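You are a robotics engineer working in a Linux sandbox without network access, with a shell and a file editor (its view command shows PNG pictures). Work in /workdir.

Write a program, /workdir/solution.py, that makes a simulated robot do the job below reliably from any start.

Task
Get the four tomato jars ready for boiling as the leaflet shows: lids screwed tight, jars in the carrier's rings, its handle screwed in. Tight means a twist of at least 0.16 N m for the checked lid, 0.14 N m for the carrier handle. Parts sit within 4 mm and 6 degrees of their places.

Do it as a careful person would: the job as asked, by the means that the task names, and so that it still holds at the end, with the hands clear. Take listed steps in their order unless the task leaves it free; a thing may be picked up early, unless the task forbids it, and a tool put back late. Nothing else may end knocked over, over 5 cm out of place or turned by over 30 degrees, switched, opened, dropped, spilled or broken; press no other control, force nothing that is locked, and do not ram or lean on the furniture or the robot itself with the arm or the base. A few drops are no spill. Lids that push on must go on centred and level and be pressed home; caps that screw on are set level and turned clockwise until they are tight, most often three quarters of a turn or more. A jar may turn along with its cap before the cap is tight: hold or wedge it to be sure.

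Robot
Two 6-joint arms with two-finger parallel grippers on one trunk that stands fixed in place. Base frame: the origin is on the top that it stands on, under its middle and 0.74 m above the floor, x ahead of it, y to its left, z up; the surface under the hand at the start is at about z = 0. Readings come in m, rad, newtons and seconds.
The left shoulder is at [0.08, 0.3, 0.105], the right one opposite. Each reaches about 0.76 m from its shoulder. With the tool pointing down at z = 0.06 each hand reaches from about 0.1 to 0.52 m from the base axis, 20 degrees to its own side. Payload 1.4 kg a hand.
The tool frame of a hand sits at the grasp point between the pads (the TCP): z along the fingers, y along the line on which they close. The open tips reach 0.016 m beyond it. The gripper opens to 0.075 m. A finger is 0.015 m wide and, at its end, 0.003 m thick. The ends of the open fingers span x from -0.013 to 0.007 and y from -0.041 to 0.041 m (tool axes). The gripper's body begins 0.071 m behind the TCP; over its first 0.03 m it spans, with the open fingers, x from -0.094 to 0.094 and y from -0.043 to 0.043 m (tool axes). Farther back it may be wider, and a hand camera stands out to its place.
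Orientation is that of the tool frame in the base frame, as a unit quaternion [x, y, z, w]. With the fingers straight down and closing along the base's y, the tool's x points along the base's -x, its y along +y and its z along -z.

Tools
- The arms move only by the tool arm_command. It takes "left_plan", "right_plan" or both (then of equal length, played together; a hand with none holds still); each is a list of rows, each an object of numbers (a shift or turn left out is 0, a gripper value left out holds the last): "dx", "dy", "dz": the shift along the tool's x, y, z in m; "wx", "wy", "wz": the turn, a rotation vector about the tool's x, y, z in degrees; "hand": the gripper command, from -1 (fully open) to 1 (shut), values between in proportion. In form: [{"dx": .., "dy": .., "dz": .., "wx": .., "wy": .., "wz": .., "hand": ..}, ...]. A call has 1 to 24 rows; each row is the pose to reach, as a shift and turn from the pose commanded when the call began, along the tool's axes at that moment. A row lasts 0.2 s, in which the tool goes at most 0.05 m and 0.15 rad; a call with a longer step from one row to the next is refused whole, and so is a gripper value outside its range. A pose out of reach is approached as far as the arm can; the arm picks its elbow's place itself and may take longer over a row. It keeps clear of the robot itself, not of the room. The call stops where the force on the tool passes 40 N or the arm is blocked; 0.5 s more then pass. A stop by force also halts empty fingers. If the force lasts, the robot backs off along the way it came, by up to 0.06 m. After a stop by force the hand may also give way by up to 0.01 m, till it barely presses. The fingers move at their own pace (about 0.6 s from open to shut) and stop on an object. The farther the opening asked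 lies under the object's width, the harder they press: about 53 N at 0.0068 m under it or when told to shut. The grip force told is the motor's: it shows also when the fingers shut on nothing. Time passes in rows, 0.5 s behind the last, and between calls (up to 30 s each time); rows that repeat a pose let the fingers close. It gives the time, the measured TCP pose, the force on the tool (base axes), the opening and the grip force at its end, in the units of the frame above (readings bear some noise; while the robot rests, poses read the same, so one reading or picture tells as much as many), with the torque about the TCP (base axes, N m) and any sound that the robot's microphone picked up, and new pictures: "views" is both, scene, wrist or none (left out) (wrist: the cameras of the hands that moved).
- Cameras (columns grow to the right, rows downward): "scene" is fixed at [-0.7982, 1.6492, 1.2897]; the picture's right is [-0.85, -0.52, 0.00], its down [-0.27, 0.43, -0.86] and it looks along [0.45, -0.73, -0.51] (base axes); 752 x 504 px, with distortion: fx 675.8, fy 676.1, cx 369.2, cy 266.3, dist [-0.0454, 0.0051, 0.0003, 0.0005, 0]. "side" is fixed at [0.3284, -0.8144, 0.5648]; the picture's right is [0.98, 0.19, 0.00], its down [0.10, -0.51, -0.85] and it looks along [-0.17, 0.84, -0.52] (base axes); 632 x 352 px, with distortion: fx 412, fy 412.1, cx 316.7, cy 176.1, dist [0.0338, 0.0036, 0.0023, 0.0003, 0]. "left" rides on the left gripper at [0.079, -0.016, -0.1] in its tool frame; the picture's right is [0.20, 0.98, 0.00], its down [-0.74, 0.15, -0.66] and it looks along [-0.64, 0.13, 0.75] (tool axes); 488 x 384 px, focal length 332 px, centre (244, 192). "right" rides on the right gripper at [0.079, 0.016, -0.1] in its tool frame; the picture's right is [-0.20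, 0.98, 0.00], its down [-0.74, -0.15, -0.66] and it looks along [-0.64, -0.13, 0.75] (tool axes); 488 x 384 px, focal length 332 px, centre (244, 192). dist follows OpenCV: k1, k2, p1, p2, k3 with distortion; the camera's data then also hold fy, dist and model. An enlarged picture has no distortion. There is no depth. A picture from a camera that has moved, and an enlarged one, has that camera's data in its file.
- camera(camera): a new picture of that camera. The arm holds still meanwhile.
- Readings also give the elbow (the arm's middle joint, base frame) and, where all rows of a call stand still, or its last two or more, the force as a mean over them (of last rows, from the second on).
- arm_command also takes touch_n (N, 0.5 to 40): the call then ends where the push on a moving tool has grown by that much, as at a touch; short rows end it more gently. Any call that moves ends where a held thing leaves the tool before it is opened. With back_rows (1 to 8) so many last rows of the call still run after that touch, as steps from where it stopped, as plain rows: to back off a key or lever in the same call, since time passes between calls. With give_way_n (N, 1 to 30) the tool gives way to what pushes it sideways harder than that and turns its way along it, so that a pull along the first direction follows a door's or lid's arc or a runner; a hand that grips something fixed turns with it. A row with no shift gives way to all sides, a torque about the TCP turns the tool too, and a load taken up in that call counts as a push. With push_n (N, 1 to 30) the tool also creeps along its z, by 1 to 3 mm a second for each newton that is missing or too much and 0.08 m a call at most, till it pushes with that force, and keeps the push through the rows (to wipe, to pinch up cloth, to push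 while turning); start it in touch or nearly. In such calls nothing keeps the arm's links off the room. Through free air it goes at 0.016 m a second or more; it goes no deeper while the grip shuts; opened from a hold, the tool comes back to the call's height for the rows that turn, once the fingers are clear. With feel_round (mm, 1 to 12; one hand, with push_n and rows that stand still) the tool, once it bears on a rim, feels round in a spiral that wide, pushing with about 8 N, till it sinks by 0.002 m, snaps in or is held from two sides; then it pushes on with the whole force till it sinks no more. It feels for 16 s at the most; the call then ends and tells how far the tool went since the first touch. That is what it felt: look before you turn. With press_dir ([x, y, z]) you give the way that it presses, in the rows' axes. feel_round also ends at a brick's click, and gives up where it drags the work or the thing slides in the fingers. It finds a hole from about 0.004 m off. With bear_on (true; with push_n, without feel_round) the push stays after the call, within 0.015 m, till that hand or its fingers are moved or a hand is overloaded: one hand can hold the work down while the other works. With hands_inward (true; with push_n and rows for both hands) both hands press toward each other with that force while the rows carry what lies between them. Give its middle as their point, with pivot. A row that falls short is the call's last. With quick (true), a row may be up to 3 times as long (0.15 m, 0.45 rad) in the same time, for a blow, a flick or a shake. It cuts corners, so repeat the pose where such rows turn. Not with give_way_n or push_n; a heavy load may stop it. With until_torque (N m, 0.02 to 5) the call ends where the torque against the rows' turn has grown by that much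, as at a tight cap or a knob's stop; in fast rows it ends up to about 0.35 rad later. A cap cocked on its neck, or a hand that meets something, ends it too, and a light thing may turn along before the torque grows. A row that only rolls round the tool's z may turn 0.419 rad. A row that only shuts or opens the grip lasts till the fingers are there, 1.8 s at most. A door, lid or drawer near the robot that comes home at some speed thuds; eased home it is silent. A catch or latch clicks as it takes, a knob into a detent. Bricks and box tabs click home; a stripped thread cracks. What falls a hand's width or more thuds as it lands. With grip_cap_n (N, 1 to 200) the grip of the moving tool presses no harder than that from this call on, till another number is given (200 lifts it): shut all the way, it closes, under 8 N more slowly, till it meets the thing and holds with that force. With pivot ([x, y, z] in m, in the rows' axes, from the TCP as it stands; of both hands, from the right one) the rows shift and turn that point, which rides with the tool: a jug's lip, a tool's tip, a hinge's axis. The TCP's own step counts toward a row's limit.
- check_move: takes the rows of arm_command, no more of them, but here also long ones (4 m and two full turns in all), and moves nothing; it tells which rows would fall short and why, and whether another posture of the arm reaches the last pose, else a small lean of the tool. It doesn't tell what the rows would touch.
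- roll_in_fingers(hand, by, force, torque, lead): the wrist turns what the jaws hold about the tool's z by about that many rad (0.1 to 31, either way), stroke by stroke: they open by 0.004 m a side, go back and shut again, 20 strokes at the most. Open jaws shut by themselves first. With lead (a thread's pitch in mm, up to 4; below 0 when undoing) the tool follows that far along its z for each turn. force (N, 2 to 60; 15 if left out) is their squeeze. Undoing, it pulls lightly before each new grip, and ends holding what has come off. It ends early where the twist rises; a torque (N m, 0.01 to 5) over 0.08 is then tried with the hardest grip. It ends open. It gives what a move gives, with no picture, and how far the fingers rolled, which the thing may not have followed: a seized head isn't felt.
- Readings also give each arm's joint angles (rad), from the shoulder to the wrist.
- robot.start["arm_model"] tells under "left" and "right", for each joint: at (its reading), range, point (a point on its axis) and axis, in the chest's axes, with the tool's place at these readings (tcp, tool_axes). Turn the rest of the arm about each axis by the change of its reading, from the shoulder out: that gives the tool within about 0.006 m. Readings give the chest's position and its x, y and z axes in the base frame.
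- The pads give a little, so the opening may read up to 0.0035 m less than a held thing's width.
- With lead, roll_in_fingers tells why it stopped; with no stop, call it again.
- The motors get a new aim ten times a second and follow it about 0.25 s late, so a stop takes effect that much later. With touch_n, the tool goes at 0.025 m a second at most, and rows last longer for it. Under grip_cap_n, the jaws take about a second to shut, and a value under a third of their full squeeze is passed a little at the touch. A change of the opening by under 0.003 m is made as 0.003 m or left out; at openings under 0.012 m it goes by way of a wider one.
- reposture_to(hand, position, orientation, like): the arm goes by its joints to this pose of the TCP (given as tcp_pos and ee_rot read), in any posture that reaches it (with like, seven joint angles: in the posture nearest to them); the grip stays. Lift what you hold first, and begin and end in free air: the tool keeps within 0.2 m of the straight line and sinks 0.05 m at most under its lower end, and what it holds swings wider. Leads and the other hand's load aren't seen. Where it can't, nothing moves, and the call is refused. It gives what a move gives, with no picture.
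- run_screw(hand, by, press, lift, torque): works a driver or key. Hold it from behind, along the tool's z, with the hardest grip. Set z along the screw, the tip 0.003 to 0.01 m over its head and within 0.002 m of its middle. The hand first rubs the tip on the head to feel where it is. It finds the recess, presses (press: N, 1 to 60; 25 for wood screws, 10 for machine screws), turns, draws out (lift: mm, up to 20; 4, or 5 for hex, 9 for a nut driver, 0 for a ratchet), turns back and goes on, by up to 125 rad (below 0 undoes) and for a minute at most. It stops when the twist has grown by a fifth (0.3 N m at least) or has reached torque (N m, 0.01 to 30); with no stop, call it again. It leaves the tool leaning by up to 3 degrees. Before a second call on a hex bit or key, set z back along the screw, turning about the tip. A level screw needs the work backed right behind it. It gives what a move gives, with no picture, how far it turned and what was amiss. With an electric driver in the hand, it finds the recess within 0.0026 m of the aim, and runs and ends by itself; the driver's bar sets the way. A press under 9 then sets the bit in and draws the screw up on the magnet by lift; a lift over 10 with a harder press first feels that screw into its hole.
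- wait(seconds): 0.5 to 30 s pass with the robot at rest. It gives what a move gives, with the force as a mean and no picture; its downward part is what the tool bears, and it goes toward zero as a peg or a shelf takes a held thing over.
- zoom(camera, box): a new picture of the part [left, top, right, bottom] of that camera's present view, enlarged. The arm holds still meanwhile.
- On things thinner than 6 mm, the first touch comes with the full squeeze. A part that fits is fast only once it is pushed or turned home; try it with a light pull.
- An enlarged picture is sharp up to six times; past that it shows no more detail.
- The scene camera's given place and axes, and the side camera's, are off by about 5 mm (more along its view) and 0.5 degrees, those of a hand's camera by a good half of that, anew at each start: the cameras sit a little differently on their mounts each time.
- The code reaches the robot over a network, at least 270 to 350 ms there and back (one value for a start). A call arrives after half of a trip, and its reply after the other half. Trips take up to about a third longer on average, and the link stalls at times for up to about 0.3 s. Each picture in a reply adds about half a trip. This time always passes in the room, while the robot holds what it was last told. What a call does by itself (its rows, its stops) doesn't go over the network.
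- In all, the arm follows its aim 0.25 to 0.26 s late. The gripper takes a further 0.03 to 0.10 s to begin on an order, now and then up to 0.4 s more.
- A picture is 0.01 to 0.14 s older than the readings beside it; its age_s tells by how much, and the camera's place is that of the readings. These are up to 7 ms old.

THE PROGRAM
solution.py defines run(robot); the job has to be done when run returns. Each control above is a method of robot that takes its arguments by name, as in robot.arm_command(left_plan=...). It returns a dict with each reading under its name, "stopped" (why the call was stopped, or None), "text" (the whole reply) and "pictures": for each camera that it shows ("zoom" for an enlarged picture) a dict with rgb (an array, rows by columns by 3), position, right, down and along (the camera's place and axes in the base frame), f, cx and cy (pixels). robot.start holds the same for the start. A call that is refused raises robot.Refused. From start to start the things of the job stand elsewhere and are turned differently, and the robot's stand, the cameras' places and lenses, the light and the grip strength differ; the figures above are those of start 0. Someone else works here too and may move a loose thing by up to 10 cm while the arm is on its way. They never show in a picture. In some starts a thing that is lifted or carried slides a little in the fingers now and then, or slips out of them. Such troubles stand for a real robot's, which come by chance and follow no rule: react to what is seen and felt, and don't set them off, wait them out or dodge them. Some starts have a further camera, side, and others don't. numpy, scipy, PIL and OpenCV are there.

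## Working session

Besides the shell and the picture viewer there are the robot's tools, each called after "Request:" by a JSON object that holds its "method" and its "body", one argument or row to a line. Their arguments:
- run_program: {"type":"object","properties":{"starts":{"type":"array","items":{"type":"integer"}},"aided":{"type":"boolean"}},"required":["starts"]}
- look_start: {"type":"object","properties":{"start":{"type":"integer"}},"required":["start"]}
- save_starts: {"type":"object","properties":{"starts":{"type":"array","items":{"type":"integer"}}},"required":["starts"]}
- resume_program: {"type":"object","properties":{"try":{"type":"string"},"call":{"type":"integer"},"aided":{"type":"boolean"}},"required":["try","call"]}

Start 0 reads:
time_s: 0.0
left_tcp_pos: [0.3968, 0.2971, 0.1321]
left_ee_rot: [-0.003, 1.0, -0.003, -0.002]
left_force: [-0.8, -0.2, -0.5]
left_torque: [0.02, -0.02, 0.01]
left_width: 0.0749
left_grip_force: 0.0
left_joint angles: [0.003, 0.433, 0.0, 1.269, 1.443, 1.566, 0.009]
left_elbow: [0.191, 0.299, 0.3449]
right_tcp_pos: [0.3989, -0.2974, 0.131]
right_ee_rot: [0.002, 1.0, 0.003, 0.003]
right_force: [-1.0, 1.1, -0.4]
right_torque: [-0.01, -0.03, -0.02]
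right_width: 0.0749
right_grip_force: 0.0
right_joint angles: [0.003, 0.433, 0.0, 1.271, 1.433, 1.566, 0.009]
right_elbow: [0.1911, -0.299, 0.345]
chest position: [-0.0, -0.0001, 0.105]
chest axes: [[1.0, 0.0, 0.0], [0.0, 1.0, 0.0], [0.0, 0.0, 1.0]]
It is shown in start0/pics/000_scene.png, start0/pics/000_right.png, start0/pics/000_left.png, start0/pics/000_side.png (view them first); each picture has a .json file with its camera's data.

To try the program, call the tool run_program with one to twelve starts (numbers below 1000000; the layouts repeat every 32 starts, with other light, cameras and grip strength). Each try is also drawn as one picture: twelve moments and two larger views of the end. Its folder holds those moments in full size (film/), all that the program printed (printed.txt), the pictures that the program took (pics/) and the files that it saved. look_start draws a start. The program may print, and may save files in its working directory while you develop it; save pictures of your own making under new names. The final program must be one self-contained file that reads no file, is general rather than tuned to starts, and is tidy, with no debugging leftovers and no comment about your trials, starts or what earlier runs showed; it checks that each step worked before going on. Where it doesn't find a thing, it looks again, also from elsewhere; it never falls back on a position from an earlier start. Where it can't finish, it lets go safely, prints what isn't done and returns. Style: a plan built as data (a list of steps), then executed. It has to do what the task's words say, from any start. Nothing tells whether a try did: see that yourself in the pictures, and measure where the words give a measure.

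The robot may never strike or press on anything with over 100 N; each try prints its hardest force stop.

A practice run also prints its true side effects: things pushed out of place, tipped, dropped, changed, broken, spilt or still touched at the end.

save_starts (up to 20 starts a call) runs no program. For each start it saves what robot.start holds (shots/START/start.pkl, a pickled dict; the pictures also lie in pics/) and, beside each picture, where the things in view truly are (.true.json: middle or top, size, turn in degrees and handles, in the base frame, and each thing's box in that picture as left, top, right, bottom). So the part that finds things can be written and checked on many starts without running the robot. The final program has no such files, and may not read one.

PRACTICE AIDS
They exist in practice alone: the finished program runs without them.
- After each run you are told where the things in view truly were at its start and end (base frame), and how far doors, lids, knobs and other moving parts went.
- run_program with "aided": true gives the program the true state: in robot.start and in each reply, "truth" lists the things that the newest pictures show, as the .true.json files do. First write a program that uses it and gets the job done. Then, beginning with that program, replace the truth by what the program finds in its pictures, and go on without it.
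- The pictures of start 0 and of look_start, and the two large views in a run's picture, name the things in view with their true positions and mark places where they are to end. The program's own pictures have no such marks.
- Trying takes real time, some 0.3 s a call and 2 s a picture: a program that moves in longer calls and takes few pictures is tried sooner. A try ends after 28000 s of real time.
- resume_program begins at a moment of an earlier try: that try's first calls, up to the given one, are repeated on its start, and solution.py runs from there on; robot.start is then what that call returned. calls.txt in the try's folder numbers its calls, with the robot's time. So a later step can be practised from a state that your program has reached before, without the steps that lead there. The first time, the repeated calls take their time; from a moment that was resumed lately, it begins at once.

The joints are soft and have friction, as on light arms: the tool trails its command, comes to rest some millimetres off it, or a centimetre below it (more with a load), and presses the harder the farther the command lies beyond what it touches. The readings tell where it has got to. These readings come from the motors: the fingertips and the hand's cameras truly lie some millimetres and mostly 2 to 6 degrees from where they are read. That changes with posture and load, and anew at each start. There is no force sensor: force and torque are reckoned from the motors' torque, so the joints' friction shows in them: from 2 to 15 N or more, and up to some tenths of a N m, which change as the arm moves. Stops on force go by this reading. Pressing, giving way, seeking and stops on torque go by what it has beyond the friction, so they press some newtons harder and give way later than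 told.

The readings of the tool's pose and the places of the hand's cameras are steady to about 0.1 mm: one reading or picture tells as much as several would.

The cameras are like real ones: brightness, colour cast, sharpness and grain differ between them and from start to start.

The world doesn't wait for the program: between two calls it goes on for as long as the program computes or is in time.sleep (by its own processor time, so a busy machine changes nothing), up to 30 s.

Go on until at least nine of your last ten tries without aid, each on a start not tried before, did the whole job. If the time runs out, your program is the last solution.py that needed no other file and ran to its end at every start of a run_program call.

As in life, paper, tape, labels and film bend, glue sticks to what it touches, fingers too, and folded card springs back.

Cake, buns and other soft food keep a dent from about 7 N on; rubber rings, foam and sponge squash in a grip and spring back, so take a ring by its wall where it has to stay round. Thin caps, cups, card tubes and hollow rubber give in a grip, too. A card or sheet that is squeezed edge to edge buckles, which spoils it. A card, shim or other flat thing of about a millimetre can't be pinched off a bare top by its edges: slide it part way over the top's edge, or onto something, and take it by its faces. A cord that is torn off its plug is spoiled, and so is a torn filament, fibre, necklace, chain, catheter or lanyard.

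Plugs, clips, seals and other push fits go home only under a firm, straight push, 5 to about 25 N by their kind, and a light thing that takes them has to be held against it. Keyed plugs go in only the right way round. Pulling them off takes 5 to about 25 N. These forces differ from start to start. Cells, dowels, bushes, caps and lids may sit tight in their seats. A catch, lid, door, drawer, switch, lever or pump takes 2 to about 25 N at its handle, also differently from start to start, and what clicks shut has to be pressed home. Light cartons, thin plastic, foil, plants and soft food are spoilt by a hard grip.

```bash
cd /workdir; ls -laR . | head -50; cat start0/pics/*.json; nproc; free -g; python3 -V; pip list 2>/dev/null
```

```text
.:
total 16
drwxr-xr-x  4 agent agent 4096 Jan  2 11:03 .
drwxr-xr-x 22 root  root  4096 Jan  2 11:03 ..
drwxr-xr-x  2 agent agent 4096 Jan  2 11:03 pics
drwxr-xr-x  3 agent agent 4096 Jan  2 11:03 start0

./pics:
total 8
drwxr-xr-x 2 agent agent 4096 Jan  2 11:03 .
drwxr-xr-x 4 agent agent 4096 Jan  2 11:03 ..

./start0:
total 12
drwxr-xr-x 3 agent agent 4096 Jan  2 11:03 .
drwxr-xr-x 4 agent agent 4096 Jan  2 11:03 ..
drwxr-xr-x 2 agent agent 4096 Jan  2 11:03 pics

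./start0/pics:
total 1464
drwxr-xr-x 2 agent agent   4096 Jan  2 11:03 .
drwxr-xr-x 3 agent agent   4096 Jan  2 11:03 ..
-rw-r--r-- 1 agent agent    199 Jan  1  1970 000_left.json
-rw-r--r-- 1 agent agent 251876 Jan  1  1970 000_left.png
-rw-r--r-- 1 agent agent    200 Jan  1  1970 000_right.json
-rw-r--r-- 1 agent agent 248034 Jan  1  1970 000_right.png
-rw-r--r-- 1 agent agent    278 Jan  1  1970 000_scene.json
-rw-r--r-- 1 agent agent 594744 Jan  1  1970 000_scene.png
-rw-r--r-- 1 agent agent    275 Jan  1  1970 000_side.json
-rw-r--r-- 1 agent agent 368668 Jan  1  1970 000_side.png
{"position": [0.3187, 0.2817, 0.2339], "right": [-0.2094, 0.9779, -0.0063], "down": [0.7392, 0.1625, 0.6537], "along": [0.6402, 0.1322, -0.7568], "f": 332.0, "cx": 244.0, "cy": 192.0, "age_s": 0.017}{"position": [0.3196, -0.2809, 0.2308], "right": [0.2056, 0.9786, 0.0052], "down": [0.7347, -0.1579, 0.6597], "along": [0.6464, -0.1318, -0.7515], "f": 332.0, "cx": 244.0, "cy": 192.0, "age_s": 0.046}{"position": [-0.7982, 1.6492, 1.2897], "right": [-0.8513, -0.5247, 0.0], "down": [-0.2672, 0.4335, -0.8606], "along": [0.4516, -0.7326, -0.5092], "f": 675.8, "cx": 369.2, "cy": 266.3, "fy": 676.1, "dist": [-0.0454, 0.0051, 0.0003, 0.0005, 0], "model": "radial", "age_s": 0.015}{"position": [0.3284, -0.8144, 0.5648], "right": [0.9808, 0.1948, 0.0], "down": [0.1011, -0.5092, -0.8547], "along": [-0.1665, 0.8383, -0.5191], "f": 412.0, "cx": 316.7, "cy": 176.1, "fy": 412.1, "dist": [0.0338, 0.0036, 0.0023, 0.0003, 0], "model": "radial", "age_s": 0.031}2
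               total        used        free      shared  buff/cache   available
Mem:               3           0           3           0           0           3
Swap:              0           0           0
Python 3.13.15
```

View /workdir/start0/pics/000_scene.png

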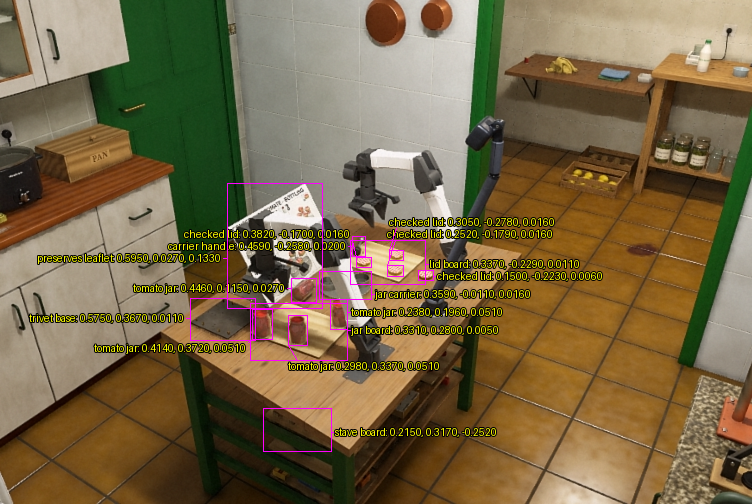

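View /workdir/start0/pics/000_side.png

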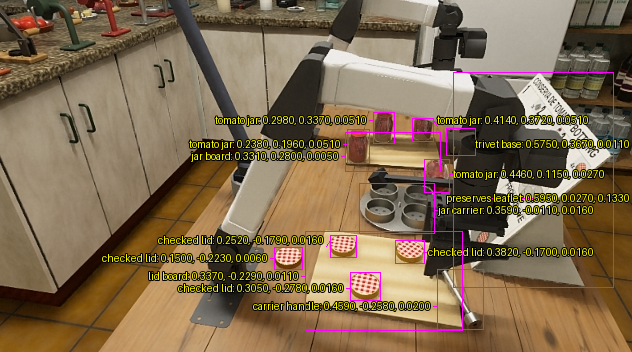

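View /workdir/start0/pics/000_left.png

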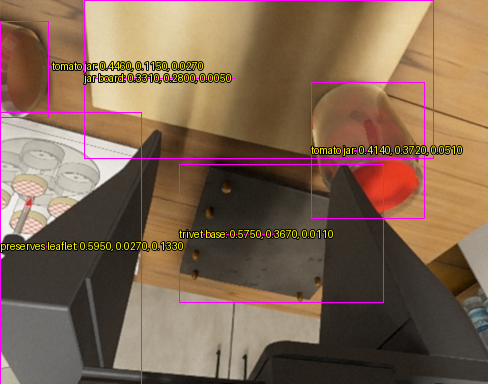

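View /workdir/start0/pics/000_right.png

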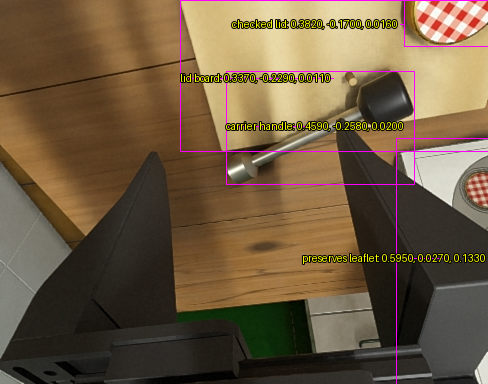

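Request:
{"method": "save_starts", "body": {
  "starts": [0,1,2,3,4,5,6,7,8,9,10,11,12,13,14,15]
}}

```text
shots/0: start.pkl, pics/000_scene.true.json, pics/000_right.true.json, pics/000_left.true.json, pics/000_side.true.json
shots/1: start.pkl, pics/000_scene.true.json, pics/000_right.true.json, pics/000_left.true.json, pics/000_side.true.json
shots/2: start.pkl, pics/000_scene.true.json, pics/000_right.true.json, pics/000_left.true.json, pics/000_side.true.json
shots/3: start.pkl, pics/000_scene.true.json, pics/000_right.true.json, pics/000_left.true.json, pics/000_side.true.json
shots/4: start.pkl, pics/000_scene.true.json, pics/000_right.true.json, pics/000_left.true.json, pics/000_side.true.json
shots/5: start.pkl, pics/000_scene.true.json, pics/000_right.true.json, pics/000_left.true.json, pics/000_side.true.json
shots/6: start.pkl, pics/000_scene.true.json, pics/000_right.true.json, pics/000_left.true.json, pics/000_side.true.json
shots/7: start.pkl, pics/000_scene.true.json, pics/000_right.true.json, pics/000_left.true.json, pics/000_side.true.json
shots/8: start.pkl, pics/000_scene.true.json, pics/000_right.true.json, pics/000_left.true.json, pics/000_side.true.json
shots/9: start.pkl, pics/000_scene.true.json, pics/000_right.true.json, pics/000_left.true.json, pics/000_side.true.json
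shots/10: start.pkl, pics/000_scene.true.json, pics/000_right.true.json, pics/000_left.true.json, pics/000_side.true.json
shots/11: start.pkl, pics/000_scene.true.json, pics/000_right.true.json, pics/000_left.true.json, pics/000_side.true.json
shots/12: start.pkl, pics/000_scene.true.json, pics/000_right.true.json, pics/000_left.true.json, pics/000_side.true.json
shots/13: start.pkl, pics/000_scene.true.json, pics/000_right.true.json, pics/000_left.true.json, pics/000_side.true.json
shots/14: start.pkl, pics/000_scene.true.json, pics/000_right.true.json, pics/000_left.true.json, pics/000_side.true.json
shots/15: start.pkl, pics/000_scene.true.json, pics/000_right.true.json, pics/000_left.true.json, pics/000_side.true.json
```

```bash
cd /workdir; python3 -c "
import numpy, scipy, cv2, PIL
print(numpy.__version__, scipy.__version__, cv2.__version__, PIL.__version__)"; python3 -c "import matplotlib; print(matplotlib.__version__)"; python3 -c "import torch"; python3 -c "import sklearn"; which gcc g++ cc
```

```text
2.3.5 1.16.1 4.12.0 12.3.0Traceback (most recent call last):
  File "<string>", line 1, in <module>
    import matplotlib; print(matplotlib.__version__)
    ^^^^^^^^^^^^^^^^^
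ModuleNotFoundError: No module named 'matplotlib'
Traceback (most recent call last):
  File "<string>", line 1, in <module>
    import torch
ModuleNotFoundError: No module named 'torch'
Traceback (most recent call last):
  File "<string>", line 1, in <module>
    import sklearn
ModuleNotFoundError: No module named 'sklearn'
which: no gcc in (/usr/local/sbin:/usr/local/bin:/usr/sbin:/usr/bin:/sbin:/bin)
which: no g++ in (/usr/local/sbin:/usr/local/bin:/usr/sbin:/usr/bin:/sbin:/bin)
which: no cc in (/usr/local/sbin:/usr/local/bin:/usr/sbin:/usr/bin:/sbin:/bin)
```

```bash
cd /workdir; ls -R shots/0; cat shots/0/pics/000_scene.true.json; echo; cat shots/0/pics/000_left.true.json; python3 -c "
import pickle
s=pickle.load(open('shots/0/start.pkl','rb'))
for k,v in s.items():
    if k=='pictures':
        for c,p in v.items(): print(c,{a:(b if a!='rgb' else b.shape) for a,b in p.items()})
    else: print(k,repr(v))
"
```

```text
shots/0:
pics
start.pkl

shots/0/pics:
000_left.json
000_left.png
000_left.true.json
000_right.json
000_right.png
000_right.true.json
000_scene.json
000_scene.png
000_scene.true.json
000_side.json
000_side.png
000_side.true.json
{"time_s": 0.0, "things": [{"name": "jar carrier", "centre": [0.359, -0.011, 0.016], "size": [0.184, 0.184, 0.031], "yaw": 177.0, "tilt": 0, "foot_top_z": [0.0, 0.031], "box": [319, 271, 371, 299]}, {"name": "tomato jar", "centre": [0.298, 0.337, 0.051], "size": [0.056, 0.056, 0.082], "yaw": -133.0, "tilt": 0, "foot_top_z": [0.01, 0.092], "box": [288, 315, 307, 345]}, {"name": "tomato jar", "centre": [0.238, 0.196, 0.051], "size": [0.056, 0.056, 0.082], "yaw": 99.0, "tilt": 0, "foot_top_z": [0.01, 0.092], "box": [330, 299, 347, 329]}, {"name": "tomato jar", "centre": [0.414, 0.372, 0.051], "size": [0.056, 0.056, 0.082], "yaw":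 43.0, "tilt": 0, "foot_top_z": [0.01, 0.092], "box": [252, 309, 272, 339]}, {"name": "tomato jar", "centre": [0.446, 0.115, 0.027], "size": [0.056, 0.056, 0.082], "yaw": 2.0, "tilt": 90, "foot_top_z": [-0.005, 0.06], "box": [291, 278, 316, 302]}, {"name": "checked lid", "centre": [0.252, -0.179, 0.016], "size": [0.054, 0.054, 0.012], "yaw": -90.0, "tilt": 0, "foot_top_z": [0.01, 0.022], "box": [387, 265, 403, 276]}, {"name": "checked lid", "centre": [0.15, -0.223, 0.006], "size": [0.054, 0.054, 0.012], "yaw": 98.0, "tilt": 0, "foot_top_z": [0.0, 0.012], "box": [418, 270, 433, 280]}, {"name": "checked lid", "centre": [0.382, -0.17, 0.016], "size": [0.054, 0.054, 0.012], "yaw": -123.0, "tilt": 0, "foot_top_z": [0.01, 0.022], "box": [356, 257, 371, 267]}, {"name": "checked lid", "centre": [0.305, -0.278, 0.016], "size": [0.054, 0.054, 0.012], "yaw": 177.0, "tilt": 0, "foot_top_z": [0.01, 0.022], "box": [389, 250, 403, 260]}, {"name": "carrier handle", "centre": [0.459, -0.258, 0.02], "size": [0.032, 0.032, 0.138], "yaw": -143.0, "tilt": 83, "foot_top_z": [-0.01, 0.05], "box": [352, 236, 365, 256]}, {"name": "jar board", "centre": [0.331, 0.28, 0.005], "size": [0.2, 0.26, 0.01], "yaw": -86.0, "tilt": 0, "foot_top_z": [0.0, 0.01], "box": [250, 303, 347, 360]}, {"name": "lid board", "centre": [0.337, -0.229, 0.011], "size": [0.2, 0.26, 0.022], "yaw": -90.0, "tilt": 0, "foot_top_z": [0.0, 0.022], "box": [350, 240, 425, 284]}, {"name": "trivet base", "centre": [0.575, 0.367, 0.011], "size": [0.165, 0.165, 0.022], "yaw": -90.0, "tilt": 0, "foot_top_z": [0.0, 0.022], "box": [190, 298, 255, 340]}, {"name": "preserves leaflet", "centre": [0.595, 0.027, 0.133], "size": [0.42, 0.193, 0.265], "yaw": -90.0, "tilt": 0, "foot_top_z": [0.0, 0.265], "box": [227, 183, 322, 308]}, {"name": "stave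 board", "centre": [0.215, 0.317, -0.252], "size": [0.27, 0.32, 0.026], "yaw": -90.0, "tilt": 0, "foot_top_z": [-0.265, -0.239], "box": [263, 408, 331, 451]}]}
{"time_s": 0.0, "things": [{"name": "jar carrier", "centre": [0.359, -0.011, 0.016], "size": [0.184, 0.184, 0.031], "yaw": 177.0, "tilt": 0, "foot_top_z": [0.0, 0.031]}, {"name": "tomato jar", "centre": [0.298, 0.337, 0.051], "size": [0.056, 0.056, 0.082], "yaw": -133.0, "tilt": 0, "foot_top_z": [0.01, 0.092]}, {"name": "tomato jar", "centre": [0.238, 0.196, 0.051], "size": [0.056, 0.056, 0.082], "yaw": 99.0, "tilt": 0, "foot_top_z": [0.01, 0.092]}, {"name": "tomato jar", "centre": [0.414, 0.372, 0.051], "size": [0.056, 0.056, 0.082], "yaw": 43.0, "tilt": 0, "foot_top_z": [0.01, 0.092], "box": [311, 82, 424, 218]}, {"name": "tomato jar", "centre": [0.446, 0.115, 0.027], "size": [0.056, 0.056, 0.082], "yaw": 2.0, "tilt": 90, "foot_top_z": [-0.005, 0.06], "box": [0, 21, 48, 117]}, {"name": "checked lid", "centre": [0.252, -0.179, 0.016], "size": [0.054, 0.054, 0.012], "yaw": -90.0, "tilt": 0, "foot_top_z": [0.01, 0.022]}, {"name": "checked lid", "centre": [0.15, -0.223, 0.006], "size": [0.054, 0.054, 0.012], "yaw": 98.0, "tilt": 0, "foot_top_z": [0.0, 0.012]}, {"name": "checked lid", "centre": [0.382, -0.17, 0.016], "size": [0.054, 0.054, 0.012], "yaw": -123.0, "tilt": 0, "foot_top_z": [0.01, 0.022]}, {"name": "checked lid", "centre": [0.305, -0.278, 0.016], "size": [0.054, 0.054, 0.012], "yaw": 177.0, "tilt": 0, "foot_top_z": [0.01, 0.022]}, {"name": "carrier handle", "centre": [0.459, -0.258, 0.02], "size": [0.032, 0.032, 0.138], "yaw": -143.0, "tilt": 83, "foot_top_z": [-0.01, 0.05]}, {"name": "jar board", "centre": [0.331, 0.28, 0.005], "size": [0.2, 0.26, 0.01], "yaw": -86.0, "tilt": 0, "foot_top_z": [0.0, 0.01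], "box": [84, 0, 433, 158]}, {"name": "lid board", "centre": [0.337, -0.229, 0.011], "size": [0.2, 0.26, 0.022], "yaw": -90.0, "tilt": 0, "foot_top_z": [0.0, 0.022]}, {"name": "trivet base", "centre": [0.575, 0.367, 0.011], "size": [0.165, 0.165, 0.022], "yaw": -90.0, "tilt": 0, "foot_top_z": [0.0, 0.022], "box": [179, 164, 383, 302]}, {"name": "preserves leaflet", "centre": [0.595, 0.027, 0.133], "size": [0.42, 0.193, 0.265], "yaw": -90.0, "tilt": 0, "foot_top_z": [0.0, 0.265], "box": [0, 112, 141, 384]}, {"name": "stave board", "centre": [0.215, 0.317, -0.252], "size": [0.27, 0.32, 0.026], "yaw": -90.0, "tilt": 0, "foot_top_z": [-0.265, -0.239]}]}stopped None
text 'time_s: 0.0\nleft_tcp_pos: [0.3968, 0.2971, 0.1321]\nleft_ee_rot: [-0.003, 1.0, -0.003, -0.002]\nleft_force: [-0.8, -0.2, -0.5]\nleft_torque: [0.02, -0.02, 0.01]\nleft_width: 0.0749\nleft_grip_force: 0.0\nleft_joint angles: [0.003, 0.433, 0.0, 1.269, 1.443, 1.566, 0.009]\nleft_elbow: [0.191, 0.299, 0.3449]\nright_tcp_pos: [0.3989, -0.2974, 0.131]\nright_ee_rot: [0.002, 1.0, 0.003, 0.003]\nright_force: [-1.0, 1.1, -0.4]\nright_torque: [-0.01, -0.03, -0.02]\nright_width: 0.0749\nright_grip_force: 0.0\nright_joint angles: [0.003, 0.433, 0.0, 1.271, 1.433, 1.566, 0.009]\nright_elbow: [0.1911, -0.299, 0.345]\nchest position: [-0.0, -0.0001, 0.105]\nchest axes: [[1.0, 0.0, 0.0], [0.0, 1.0, 0.0], [0.0, 0.0, 1.0]]'
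time_s 0.0
left_tcp_pos [0.3968, 0.2971, 0.1321]
left_ee_rot [-0.003, 1.0, -0.003, -0.002]
left_force [-0.8, -0.2, -0.5]
left_torque [0.02, -0.02, 0.01]
left_width 0.0749
left_grip_force 0.0
left_joint angles [0.003, 0.433, 0.0, 1.269, 1.443, 1.566, 0.009]
left_elbow [0.191, 0.299, 0.3449]
right_tcp_pos [0.3989, -0.2974, 0.131]
right_ee_rot [0.002, 1.0, 0.003, 0.003]
right_force [-1.0, 1.1, -0.4]
right_torque [-0.01, -0.03, -0.02]
right_width 0.0749
right_grip_force 0.0
right_joint angles [0.003, 0.433, 0.0, 1.271, 1.433, 1.566, 0.009]
right_elbow [0.1911, -0.299, 0.345]
chest position [-0.0, -0.0001, 0.105]
chest axes [[1.0, 0.0, 0.0], [0.0, 1.0, 0.0], [0.0, 0.0, 1.0]]
scene {'position': array([-0.7982,  1.6492,  1.2897]), 'right': array([-0.8513, -0.5247,  0.    ]), 'down': array([-0.2672,  0.4335, -0.8606]), 'along': array([ 0.4516, -0.7326, -0.5092]), 'f': 675.8, 'cx': 369.2, 'cy': 266.3, 'fy': 676.1, 'dist': array([-0.0454,  0.0051,  0.0003,  0.0005,  0.    ]), 'model': 'radial', 'age_s': 0.015, 'rgb': (504, 752, 3)}
right {'position': array([ 0.3196, -0.2809,  0.2308]), 'right': array([0.2056, 0.9786, 0.0052]), 'down': array([ 0.7347, -0.1579,  0.6597]), 'along': array([ 0.6464, -0.1318, -0.7515]), 'f': 332.0, 'cx': 244.0, 'cy': 192.0, 'age_s': 0.046, 'rgb': (384, 488, 3)}
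left {'position': array([0.3187, 0.2817, 0.2339]), 'right': array([-0.2094,  0.9779, -0.0063]), 'down': array([0.7392, 0.1625, 0.6537]), 'along': array([ 0.6402,  0.1322, -0.7568]), 'f': 332.0, 'cx': 244.0, 'cy': 192.0, 'age_s': 0.017, 'rgb': (384, 488, 3)}
side {'position': array([ 0.3284, -0.8144,  0.5648]), 'right': array([0.9808, 0.1948, 0.    ]), 'down': array([ 0.1011, -0.5092, -0.8547]), 'along': array([-0.1665,  0.8383, -0.5191]), 'f': 412.0, 'cx': 316.7, 'cy': 176.1, 'fy': 412.1, 'dist': array([0.0338, 0.0036, 0.0023, 0.0003, 0.    ]), 'model': 'radial', 'age_s': 0.031, 'rgb': (352, 632, 3)}
arm_model {'left': {'at': [0.00419, 0.43354, 0.0, 1.26816, 1.44304, 1.56469, 0.00925], 'range': [[-2.58309, 3.01942], [-1.53589, 2.05949], [0.0, 0.0], [0.03491, 3.05433], [-1.53589, 1.53589], [0.03491, 3.10669], [-2.05949, 2.05949]], 'point': [[0.06, 0.3, -0.0409], [0.08, 0.2999, 0.0], [0.08, 0.2999, 0.0], [0.1909, 0.2994, 0.2396], [0.4416, 0.2984, 0.2671], [0.4809, 0.2982, 0.193], [0.4413, 0.2982, 0.1578]], 'axis': [[0.0, 0.0, -1.0], [0.0043, 1.0, 0.0], [0.0, 0.0, 0.0], [0.0043, 1.0, 0.0], [0.0043, 1.0, 0.0], [1.0, -0.0043, -0.0031], [0.0031, 0.006, 1.0]], 'slides': [False, False, False, False, False, False, False], 'tcp': [0.3969, 0.2972, 0.027], 'tool_axes': [[-1.0, -0.005, 0.0031], [-0.005, 1.0, -0.006], [-0.0031, -0.006, -1.0]]}, 'right': {'at': [0.00419, 0.43337, 0.0, 1.27095, 1.43239, 1.56591, 0.00855], 'range': [[-2.58309, 3.01942], [-1.53589, 2.05949], [0.0, 0.0], [0.03491, 3.05433], [-1.53589, 1.53589], [0.03491, 3.10669], [-2.05949, 2.05949]], 'point': [[0.06, -0.3, -0.0409], [0.08, -0.2999, 0.0], [0.08, -0.2999, 0.0], [0.1909, -0.2994, 0.2396], [0.4417, -0.2984, 0.2665], [0.4815, -0.2982, 0.1927], [0.4422, -0.2982, 0.1572]], 'axis': [[0.0, 0.0, 1.0], [-0.0042, 1.0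, 0.0], [0.0, 0.0, 0.0], [-0.0042, 1.0, 0.0], [-0.0042, 1.0, 0.0], [-1.0, -0.0042, -0.0048], [0.0048, 0.0048, -1.0]], 'slides': [False, False, False, False, False, False, False], 'tcp': [0.3988, -0.2974, 0.026], 'tool_axes': [[-1.0, 0.0043, -0.0048], [0.0043, 1.0, 0.0048], [0.0048, 0.0048, -1.0]]}}
```

Request:
{"method": "save_starts", "body": {
  "starts": [16,17,18,19,20,21,22,23,24,25,26,27,28,29,30,31]
}}

```text
shots/16: start.pkl, pics/000_scene.true.json, pics/000_right.true.json, pics/000_left.true.json, pics/000_side.true.json
shots/17: start.pkl, pics/000_scene.true.json, pics/000_right.true.json, pics/000_left.true.json, pics/000_side.true.json
shots/18: start.pkl, pics/000_scene.true.json, pics/000_right.true.json, pics/000_left.true.json, pics/000_side.true.json
shots/19: start.pkl, pics/000_scene.true.json, pics/000_right.true.json, pics/000_left.true.json, pics/000_side.true.json
shots/20: start.pkl, pics/000_scene.true.json, pics/000_right.true.json, pics/000_left.true.json, pics/000_side.true.json
shots/21: start.pkl, pics/000_scene.true.json, pics/000_right.true.json, pics/000_left.true.json, pics/000_side.true.json
shots/22: start.pkl, pics/000_scene.true.json, pics/000_right.true.json, pics/000_left.true.json, pics/000_side.true.json
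shots/23: start.pkl, pics/000_scene.true.json, pics/000_right.true.json, pics/000_left.true.json, pics/000_side.true.json
shots/24: start.pkl, pics/000_scene.true.json, pics/000_right.true.json, pics/000_left.true.json, pics/000_side.true.json
shots/25: start.pkl, pics/000_scene.true.json, pics/000_right.true.json, pics/000_left.true.json, pics/000_side.true.json
shots/26: start.pkl, pics/000_scene.true.json, pics/000_right.true.json, pics/000_left.true.json, pics/000_side.true.json
shots/27: start.pkl, pics/000_scene.true.json, pics/000_right.true.json, pics/000_left.true.json, pics/000_side.true.json
shots/28: start.pkl, pics/000_scene.true.json, pics/000_right.true.json, pics/000_left.true.json, pics/000_side.true.json
shots/29: start.pkl, pics/000_scene.true.json, pics/000_right.true.json, pics/000_left.true.json, pics/000_side.true.json
shots/30: start.pkl, pics/000_scene.true.json, pics/000_right.true.json, pics/000_left.true.json, pics/000_side.true.json
shots/31: start.pkl, pics/000_scene.true.json, pics/000_right.true.json, pics/000_left.true.json, pics/000_side.true.json
```

```bash
cd /workdir; cat > tools_dump.py <<'E'
import json,pickle,sys,glob,os
import numpy as np
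for s in sorted(int(os.path.basename(d)) for d in glob.glob('shots/*')):
    st=pickle.load(open(f'shots/{s}/start.pkl','rb'))
    t=json.load(open(f'shots/{s}/pics/000_scene.true.json'))
    print('==',s,list(st['pictures']),st['left_tcp_pos'],st['right_tcp_pos'],st['chest position'], 'scene',st['pictures']['scene']['position'],st['pictures']['scene']['f'],st['pictures']['scene']['rgb'].shape, st['pictures']['left']['f'],st['pictures']['left']['rgb'].shape)
    if len(sys.argv)>1 and s not in map(int,sys.argv[1:]): continue
    for o in t['things']:
        print('   ',o['name'],o['centre'],o['size'],o['yaw'],o['tilt'])
E
python3 tools_dump.py 1 2 3 4 5 6 7
```

```text
== 0 ['scene', 'right', 'left', 'side'] [0.3968, 0.2971, 0.1321] [0.3989, -0.2974, 0.131] [-0.0, -0.0001, 0.105] scene [-0.7982  1.6492  1.2897] 675.8 (504, 752, 3) 332.0 (384, 488, 3)
== 1 ['scene', 'right', 'left', 'side'] [0.399, 0.2971, 0.1317] [0.3985, -0.2971, 0.1309] [-0.0002, 0.0, 0.105] scene [1.3804 0.523  1.2651] 675.8 (504, 752, 3) 332.0 (384, 488, 3)
    jar carrier [0.325, 0.136, 0.016] [0.184, 0.184, 0.031] -95.0 0
    tomato jar [0.208, 0.419, 0.051] [0.056, 0.056, 0.082] 24.0 0
    tomato jar [0.236, 0.3, 0.051] [0.056, 0.056, 0.082] -13.0 0
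    tomato jar [0.394, 0.458, 0.051] [0.056, 0.056, 0.082] -143.0 0
    tomato jar [0.427, 0.33, 0.051] [0.056, 0.056, 0.082] 72.0 0
    checked lid [0.318, -0.02, 0.014] [0.054, 0.054, 0.012] -75.0 18
    checked lid [0.214, -0.226, 0.016] [0.054, 0.054, 0.012] -34.0 0
    checked lid [0.428, -0.034, 0.015] [0.054, 0.054, 0.012] 87.0 20
    checked lid [0.321, -0.227, 0.016] [0.054, 0.054, 0.012] -110.0 0
    carrier handle [0.312, -0.099, 0.024] [0.032, 0.032, 0.138] 128.0 88
    jar board [0.336, 0.362, 0.005] [0.2, 0.26, 0.01] -88.0 0
    lid board [0.319, -0.129, 0.011] [0.2, 0.26, 0.022] -90.0 0
    preserves leaflet [0.598, 0.113, 0.133] [0.42, 0.193, 0.265] -89.0 0
    trivet base [0.575, 0.467, 0.011] [0.165, 0.165, 0.022] -90.0 0
== 2 ['scene', 'right', 'left', 'side'] [0.3977, 0.2979, 0.1338] [0.3987, -0.2973, 0.1343] [-0.0, -0.0003, 0.1049] scene [-0.2657 -0.4718  0.7935] 630.6 (504, 752, 3) 332.0 (384, 488, 3)
    jar carrier [0.335, 0.026, 0.016] [0.184, 0.184, 0.031] -90.0 0
    tomato jar [0.149, 0.291, 0.027] [0.056, 0.056, 0.082] -89.0 90
    tomato jar [0.336, 0.125, 0.04] [0.056, 0.056, 0.082] 3.0 67
    tomato jar [0.355, 0.34, 0.051] [0.056, 0.056, 0.082] -7.0 0
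    tomato jar [0.431, 0.202, 0.051] [0.056, 0.056, 0.082] -114.0 0
    checked lid [0.255, -0.192, 0.016] [0.054, 0.054, 0.012] 8.0 0
    checked lid [0.147, -0.194, 0.006] [0.054, 0.054, 0.012] 142.0 0
    checked lid [0.385, -0.231, 0.016] [0.054, 0.054, 0.012] 45.0 0
    checked lid [0.392, -0.33, 0.014] [0.054, 0.054, 0.012] 87.0 18
    carrier handle [0.405, -0.13, 0.019] [0.032, 0.032, 0.138] 88.0 93
    jar board [0.335, 0.277, 0.005] [0.2, 0.26, 0.01] -90.0 0
    lid board [0.335, -0.223, 0.011] [0.2, 0.26, 0.022] -90.0 0
    trivet base [0.575, 0.367, 0.011] [0.165, 0.165, 0.022] -90.0 0
    preserves leaflet [0.589, 0.046, 0.133] [0.42, 0.193, 0.265] -92.0 0
    hoop board [0.215, -0.263, -0.26] [0.27, 0.32, 0.01] -90.0 0
== 3 ['scene', 'right', 'left', 'side'] [0.3997, 0.2972, 0.1122] [0.3985, -0.2971, 0.1312] [-0.0, -0.0001, 0.105] scene [0.6839 0.4649 0.861 ] 543.9 (504, 752, 3) 332.0 (384, 488, 3)
    jar carrier [0.335, 0.127, 0.016] [0.184, 0.184, 0.031] -90.0 0
    tomato jar [0.304, 0.451, 0.051] [0.056, 0.056, 0.082] -14.0 0
    tomato jar [0.228, 0.357, 0.051] [0.056, 0.056, 0.082] -14.0 0
    tomato jar [0.326, 0.369, 0.051] [0.056, 0.056, 0.082] -2.0 0
    tomato jar [0.409, 0.374, 0.051] [0.056, 0.056, 0.082] 77.0 0
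    checked lid [0.257, -0.018, 0.015] [0.054, 0.054, 0.012] -96.0 20
    checked lid [0.067, -0.124, 0.006] [0.054, 0.054, 0.012] 107.0 0
    checked lid [0.453, -0.207, 0.015] [0.054, 0.054, 0.012] -2.0 20
    checked lid [0.34, -0.173, 0.016] [0.054, 0.054, 0.012] -30.0 0
    carrier handle [0.396, -0.022, 0.02] [0.032, 0.032, 0.138] 178.0 83
    jar board [0.324, 0.394, 0.005] [0.2, 0.26, 0.01] -86.0 0
    lid board [0.335, -0.123, 0.011] [0.2, 0.26, 0.022] -90.0 0
    preserves leaflet [0.587, 0.101, 0.133] [0.42, 0.193, 0.265] -91.0 0
    trivet base [0.575, 0.467, 0.011] [0.165, 0.165, 0.022] -90.0 0
    pressure plate [0.325, -0.251, -0.244] [0.076, 0.076, 0.021] -90.0 0
    brass washer [0.235, -0.253, -0.25] [0.032, 0.032, 0.009] -90.0 0
== 4 ['scene', 'right', 'left', 'side'] [0.399, 0.2976, 0.1318] [0.3976, -0.2975, 0.131] [-0.0001, 0.0002, 0.1048] scene [1.0733 0.363  1.1228] 675.8 (504, 752, 3) 332.0 (384, 488, 3)
    jar carrier [0.312, 0.121, 0.016] [0.184, 0.184, 0.031] -104.0 0
    tomato jar [0.313, 0.539, 0.027] [0.056, 0.056, 0.082] 0.0 90
    tomato jar [0.217, 0.339, 0.051] [0.056, 0.056, 0.082] -147.0 0
    tomato jar [0.311, 0.339, 0.051] [0.056, 0.056, 0.082] 139.0 0
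    tomato jar [0.418, 0.333, 0.051] [0.056, 0.056, 0.082] 46.0 0
    checked lid [0.361, -0.068, 0.016] [0.054, 0.054, 0.012] -172.0 0
    checked lid [0.201, -0.223, 0.012] [0.054, 0.054, 0.012] -94.0 13
    checked lid [0.446, -0.075, 0.016] [0.054, 0.054, 0.012] 74.0 0
    checked lid [0.393, -0.218, 0.016] [0.054, 0.054, 0.012] 130.0 0
    carrier handle [0.46, -0.173, 0.024] [0.032, 0.032, 0.138] 96.0 88
    jar board [0.323, 0.369, 0.005] [0.2, 0.26, 0.01] -93.0 0
    lid board [0.335, -0.123, 0.011] [0.2, 0.26, 0.022] -90.0 0
    preserves leaflet [0.595, 0.127, 0.133] [0.42, 0.193, 0.265] -90.0 0
    trivet base [0.575, 0.467, 0.011] [0.165, 0.165, 0.022] -90.0 0
    press pan [0.2, 0.127, -0.194] [0.194, 0.224, 0.141] -90.0 0
    stave board [0.215, 0.417, -0.252] [0.27, 0.32, 0.026] -90.0 0
== 5 ['scene', 'right', 'left', 'side'] [0.3992, 0.2972, 0.1183] [0.3985, -0.2974, 0.1309] [0.0001, -0.0, 0.1051] scene [0.8474 0.5947 1.1814] 675.8 (504, 752, 3) 332.0 (384, 488, 3)
    jar carrier [0.35, 0.117, 0.016] [0.184, 0.184, 0.031] -69.0 0
    tomato jar [0.215, 0.48, 0.051] [0.056, 0.056, 0.082] 96.0 0
    tomato jar [0.236, 0.305, 0.051] [0.056, 0.056, 0.082] -85.0 0
    tomato jar [0.343, 0.442, 0.051] [0.056, 0.056, 0.082] 93.0 0
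    tomato jar [0.345, 0.362, 0.051] [0.056, 0.056, 0.082] 75.0 0
    checked lid [0.244, -0.075, 0.016] [0.054, 0.054, 0.012] -92.0 0
    checked lid [0.272, -0.216, 0.016] [0.054, 0.054, 0.012] -100.0 0
    checked lid [0.362, -0.089, 0.016] [0.054, 0.054, 0.012] 59.0 0
    checked lid [0.433, -0.228, 0.014] [0.054, 0.054, 0.012] -59.0 19
    carrier handle [0.449, -0.125, 0.02] [0.032, 0.032, 0.138] -40.0 83
    jar board [0.337, 0.39, 0.005] [0.2, 0.26, 0.01] -86.0 0
    lid board [0.327, -0.128, 0.011] [0.2, 0.26, 0.022] -92.0 0
    preserves leaflet [0.595, 0.127, 0.133] [0.42, 0.193, 0.265] -90.0 0
    trivet base [0.575, 0.467, 0.011] [0.165, 0.165, 0.022] -90.0 0
    press pan [0.2, 0.127, -0.194] [0.194, 0.224, 0.141] -90.0 0
    stave board [0.215, 0.417, -0.252] [0.27, 0.32, 0.026] -90.0 0
== 6 ['scene', 'right', 'left', 'side'] [0.3985, 0.2979, 0.1329] [0.398, -0.2969, 0.1342] [-0.0001, -0.0001, 0.1051] scene [ 0.8979 -0.127   0.7898] 611.9 (504, 752, 3) 332.0 (384, 488, 3)
    jar carrier [0.295, 0.016, 0.016] [0.184, 0.184, 0.031] 179.0 0
    tomato jar [0.425, 0.338, 0.051] [0.056, 0.056, 0.082] -32.0 0
    tomato jar [0.336, 0.135, 0.029] [0.056, 0.056, 0.082] -164.0 88
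    tomato jar [0.146, 0.295, 0.028] [0.056, 0.056, 0.082] -94.0 90
    tomato jar [0.306, 0.285, 0.051] [0.056, 0.056, 0.082] -90.0 0
    checked lid [0.214, -0.149, 0.016] [0.054, 0.054, 0.012] -121.0 0
    checked lid [0.223, -0.24, 0.016] [0.054, 0.054, 0.012] 63.0 0
    checked lid [0.44, -0.133, 0.016] [0.054, 0.054, 0.012] 158.0 0
    checked lid [0.447, -0.304, 0.015] [0.054, 0.054, 0.012] -14.0 20
    carrier handle [0.357, -0.254, 0.024] [0.032, 0.032, 0.138] -40.0 88
    jar board [0.344, 0.278, 0.005] [0.2, 0.26, 0.01] -89.0 0
    lid board [0.336, -0.212, 0.011] [0.2, 0.26, 0.022] -94.0 0
    trivet base [0.575, 0.367, 0.011] [0.165, 0.165, 0.022] -90.0 0
    preserves leaflet [0.595, 0.043, 0.133] [0.42, 0.193, 0.265] -90.0 0
== 7 ['scene', 'right', 'left', 'side'] [0.3985, 0.2971, 0.1232] [0.415, -0.2975, 0.1288] [0.0, -0.0, 0.1051] scene [-0.5913 -0.7861  1.0318] 675.8 (504, 752, 3) 332.0 (384, 488, 3)
    jar carrier [0.322, -0.145, 0.016] [0.184, 0.184, 0.031] 171.0 0
    tomato jar [0.219, 0.196, 0.051] [0.056, 0.056, 0.082] -113.0 0
    tomato jar [0.12, -0.092, 0.028] [0.056, 0.056, 0.082] -76.0 90
    tomato jar [0.333, 0.203, 0.051] [0.056, 0.056, 0.082] 26.0 0
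    tomato jar [0.236, 0.076, 0.051] [0.056, 0.056, 0.082] 80.0 0
    checked lid [0.16, -0.279, 0.013] [0.054, 0.054, 0.012] 122.0 15
    checked lid [0.025, -0.449, 0.006] [0.054, 0.054, 0.012] 172.0 0
    checked lid [0.399, -0.323, 0.016] [0.054, 0.054, 0.012] 86.0 0
    checked lid [0.293, -0.465, 0.016] [0.054, 0.054, 0.012] 74.0 0
    carrier handle [0.383, -0.396, 0.02] [0.032, 0.032, 0.138] -47.0 83
    lid board [0.285, -0.373, 0.011] [0.2, 0.26, 0.022] -90.0 0
    trivet base [0.525, 0.217, 0.011] [0.165, 0.165, 0.022] -90.0 0
    preserves leaflet [0.545, -0.123, 0.133] [0.42, 0.193, 0.265] -90.0 0
    jar board [0.277, 0.129, 0.005] [0.2, 0.26, 0.01] -86.0 0
== 8 ['scene', 'right', 'left', 'side'] [0.3998, 0.2973, 0.1174] [0.3984, -0.2974, 0.1309] [0.0001, 0.0, 0.1048] scene [-0.2098 -0.2766  0.9041] 591.5 (504, 752, 3) 332.0 (384, 488, 3)
== 9 ['scene', 'right', 'left', 'side'] [0.3982, 0.2975, 0.1322] [0.3984, -0.2974, 0.1312] [0.0, 0.0001, 0.105] scene [-0.4241 -0.6855  1.0837] 675.8 (504, 752, 3) 332.0 (384, 488, 3)
== 10 ['scene', 'right', 'left', 'side'] [0.3992, 0.2973, 0.1214] [0.3977, -0.2972, 0.1312] [-0.0001, -0.0, 0.105] scene [-0.3224 -0.9205  1.4481] 675.8 (504, 752, 3) 332.0 (384, 488, 3)
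== 11 ['scene', 'right', 'left', 'side'] [0.399, 0.2975, 0.1241] [0.3977, -0.2973, 0.1315] [0.0002, 0.0, 0.105] scene [-0.2931 -0.7013  1.0161] 675.8 (504, 752, 3) 332.0 (384, 488, 3)
== 12 ['scene', 'right', 'left', 'side'] [0.3998, 0.2974, 0.1134] [0.3978, -0.2979, 0.1314] [-0.0001, -0.0, 0.105] scene [0.9584 0.4074 0.6823] 607.2 (504, 752, 3) 332.0 (384, 488, 3)
== 13 ['scene', 'right', 'left', 'side'] [0.3985, 0.2973, 0.1359] [0.3975, -0.2975, 0.1297] [0.0, -0.0, 0.1052] scene [ 1.1093 -0.11    1.1571] 675.8 (504, 752, 3) 332.0 (384, 488, 3)
== 14 ['scene', 'right', 'left', 'side'] [0.3999, 0.2967, 0.1137] [0.3989, -0.2973, 0.131] [-0.0001, 0.0, 0.105] scene [-0.4114  0.6325  1.0637] 675.8 (504, 752, 3) 332.0 (384, 488, 3)
== 15 ['scene', 'right', 'left', 'side'] [0.3988, 0.2971, 0.1318] [0.3974, -0.2973, 0.1314] [-0.0001, -0.0002, 0.105] scene [-0.4025  0.8598  1.4782] 675.8 (504, 752, 3) 332.0 (384, 488, 3)
== 16 ['scene', 'right', 'left', 'side'] [0.3976, 0.2969, 0.1315] [0.3989, -0.2977, 0.1307] [0.0001, -0.0001, 0.105] scene [-0.0585 -0.4698  0.8153] 617.5 (504, 752, 3) 332.0 (384, 488, 3)
== 17 ['scene', 'right', 'left', 'side'] [0.3984, 0.2975, 0.1333] [0.3967, -0.2978, 0.1313] [0.0002, -0.0002, 0.1051] scene [-0.5482 -0.8398  0.8535] 675.8 (504, 752, 3) 332.0 (384, 488, 3)
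== 18 ['scene', 'right', 'left', 'side'] [0.3976, 0.297, 0.1375] [0.3981, -0.2977, 0.131] [0.0001, -0.0, 0.1051] scene [-0.5155 -0.7112  0.8285] 675.8 (504, 752, 3) 332.0 (384, 488, 3)
== 19 ['scene', 'right', 'left', 'side'] [0.3984, 0.2978, 0.1341] [0.3994, -0.2974, 0.1307] [-0.0001, -0.0001, 0.1051] scene [-0.1656 -0.6718  0.8017] 530.3 (504, 752, 3) 332.0 (384, 488, 3)
== 20 ['scene', 'right', 'left', 'side'] [0.3988, 0.2969, 0.1318] [0.398, -0.2974, 0.131] [0.0, -0.0002, 0.1052] scene [-0.5013  0.9169  0.6836] 675.8 (504, 752, 3) 332.0 (384, 488, 3)
== 21 ['scene', 'right', 'left', 'side'] [0.3971, 0.2976, 0.1331] [0.3983, -0.2975, 0.1311] [0.0001, -0.0001, 0.105] scene [-0.3418 -0.6389  1.0921] 675.8 (504, 752, 3) 332.0 (384, 488, 3)
== 22 ['scene', 'right', 'left', 'side'] [0.3973, 0.2975, 0.133] [0.3993, -0.297, 0.1309] [0.0, -0.0002, 0.1053] scene [-0.4964  0.8875  1.41  ] 675.8 (504, 752, 3) 332.0 (384, 488, 3)
== 23 ['scene', 'right', 'left', 'side'] [0.399, 0.2973, 0.1317] [0.399, -0.2978, 0.1312] [-0.0001, 0.0002, 0.105] scene [ 0.9865 -0.8558  1.3837] 675.8 (504, 752, 3) 332.0 (384, 488, 3)
== 24 ['scene', 'right', 'left', 'side'] [0.1856, 0.5283, 0.1323] [0.3983, -0.297, 0.1312] [0.0, -0.0001, 0.1048] scene [ 0.7937 -0.0639  0.94  ] 526.0 (504, 752, 3) 332.0 (384, 488, 3)
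== 25 ['scene', 'right', 'left', 'side'] [0.3989, 0.2971, 0.1333] [0.397, -0.2977, 0.1321] [-0.0, -0.0, 0.105] scene [ 0.871  -0.3458  0.7007] 519.1 (504, 752, 3) 332.0 (384, 488, 3)
== 26 ['scene', 'right', 'left', 'side'] [0.3985, 0.2973, 0.129] [0.3985, -0.2976, 0.1309] [-0.0001, 0.0, 0.105] scene [-0.3458  0.9378  1.4899] 675.8 (504, 752, 3) 332.0 (384, 488, 3)
== 27 ['scene', 'right', 'left', 'side'] [0.3967, 0.2975, 0.132] [0.3982, -0.2972, 0.1311] [-0.0, -0.0001, 0.1049] scene [-0.2955 -1.1917  1.1454] 675.8 (504, 752, 3) 332.0 (384, 488, 3)
== 28 ['scene', 'right', 'left', 'side'] [0.398, 0.2974, 0.1328] [0.3986, -0.2979, 0.1313] [0.0, -0.0001, 0.1048] scene [-0.197  -0.6679  1.1094] 675.8 (504, 752, 3) 332.0 (384, 488, 3)
== 29 ['scene', 'right', 'left', 'side'] [0.3989, 0.2977, 0.128] [0.3991, -0.297, 0.1288] [0.0001, -0.0002, 0.1051] scene [ 0.7297 -0.1857  0.9554] 532.6 (504, 752, 3) 332.0 (384, 488, 3)
== 30 ['scene', 'right', 'left', 'side'] [0.3992, 0.2976, 0.121] [0.3983, -0.2973, 0.1311] [-0.0, 0.0001, 0.1051] scene [1.0229 0.1003 0.666 ] 646.1 (504, 752, 3) 332.0 (384, 488, 3)
== 31 ['scene', 'right', 'left', 'side'] [0.3984, 0.2973, 0.137] [0.3972, -0.2975, 0.1298] [0.0001, 0.0001, 0.1051] scene [-0.2866 -0.9477  1.3774] 675.8 (504, 752, 3) 332.0 (384, 488, 3)
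```

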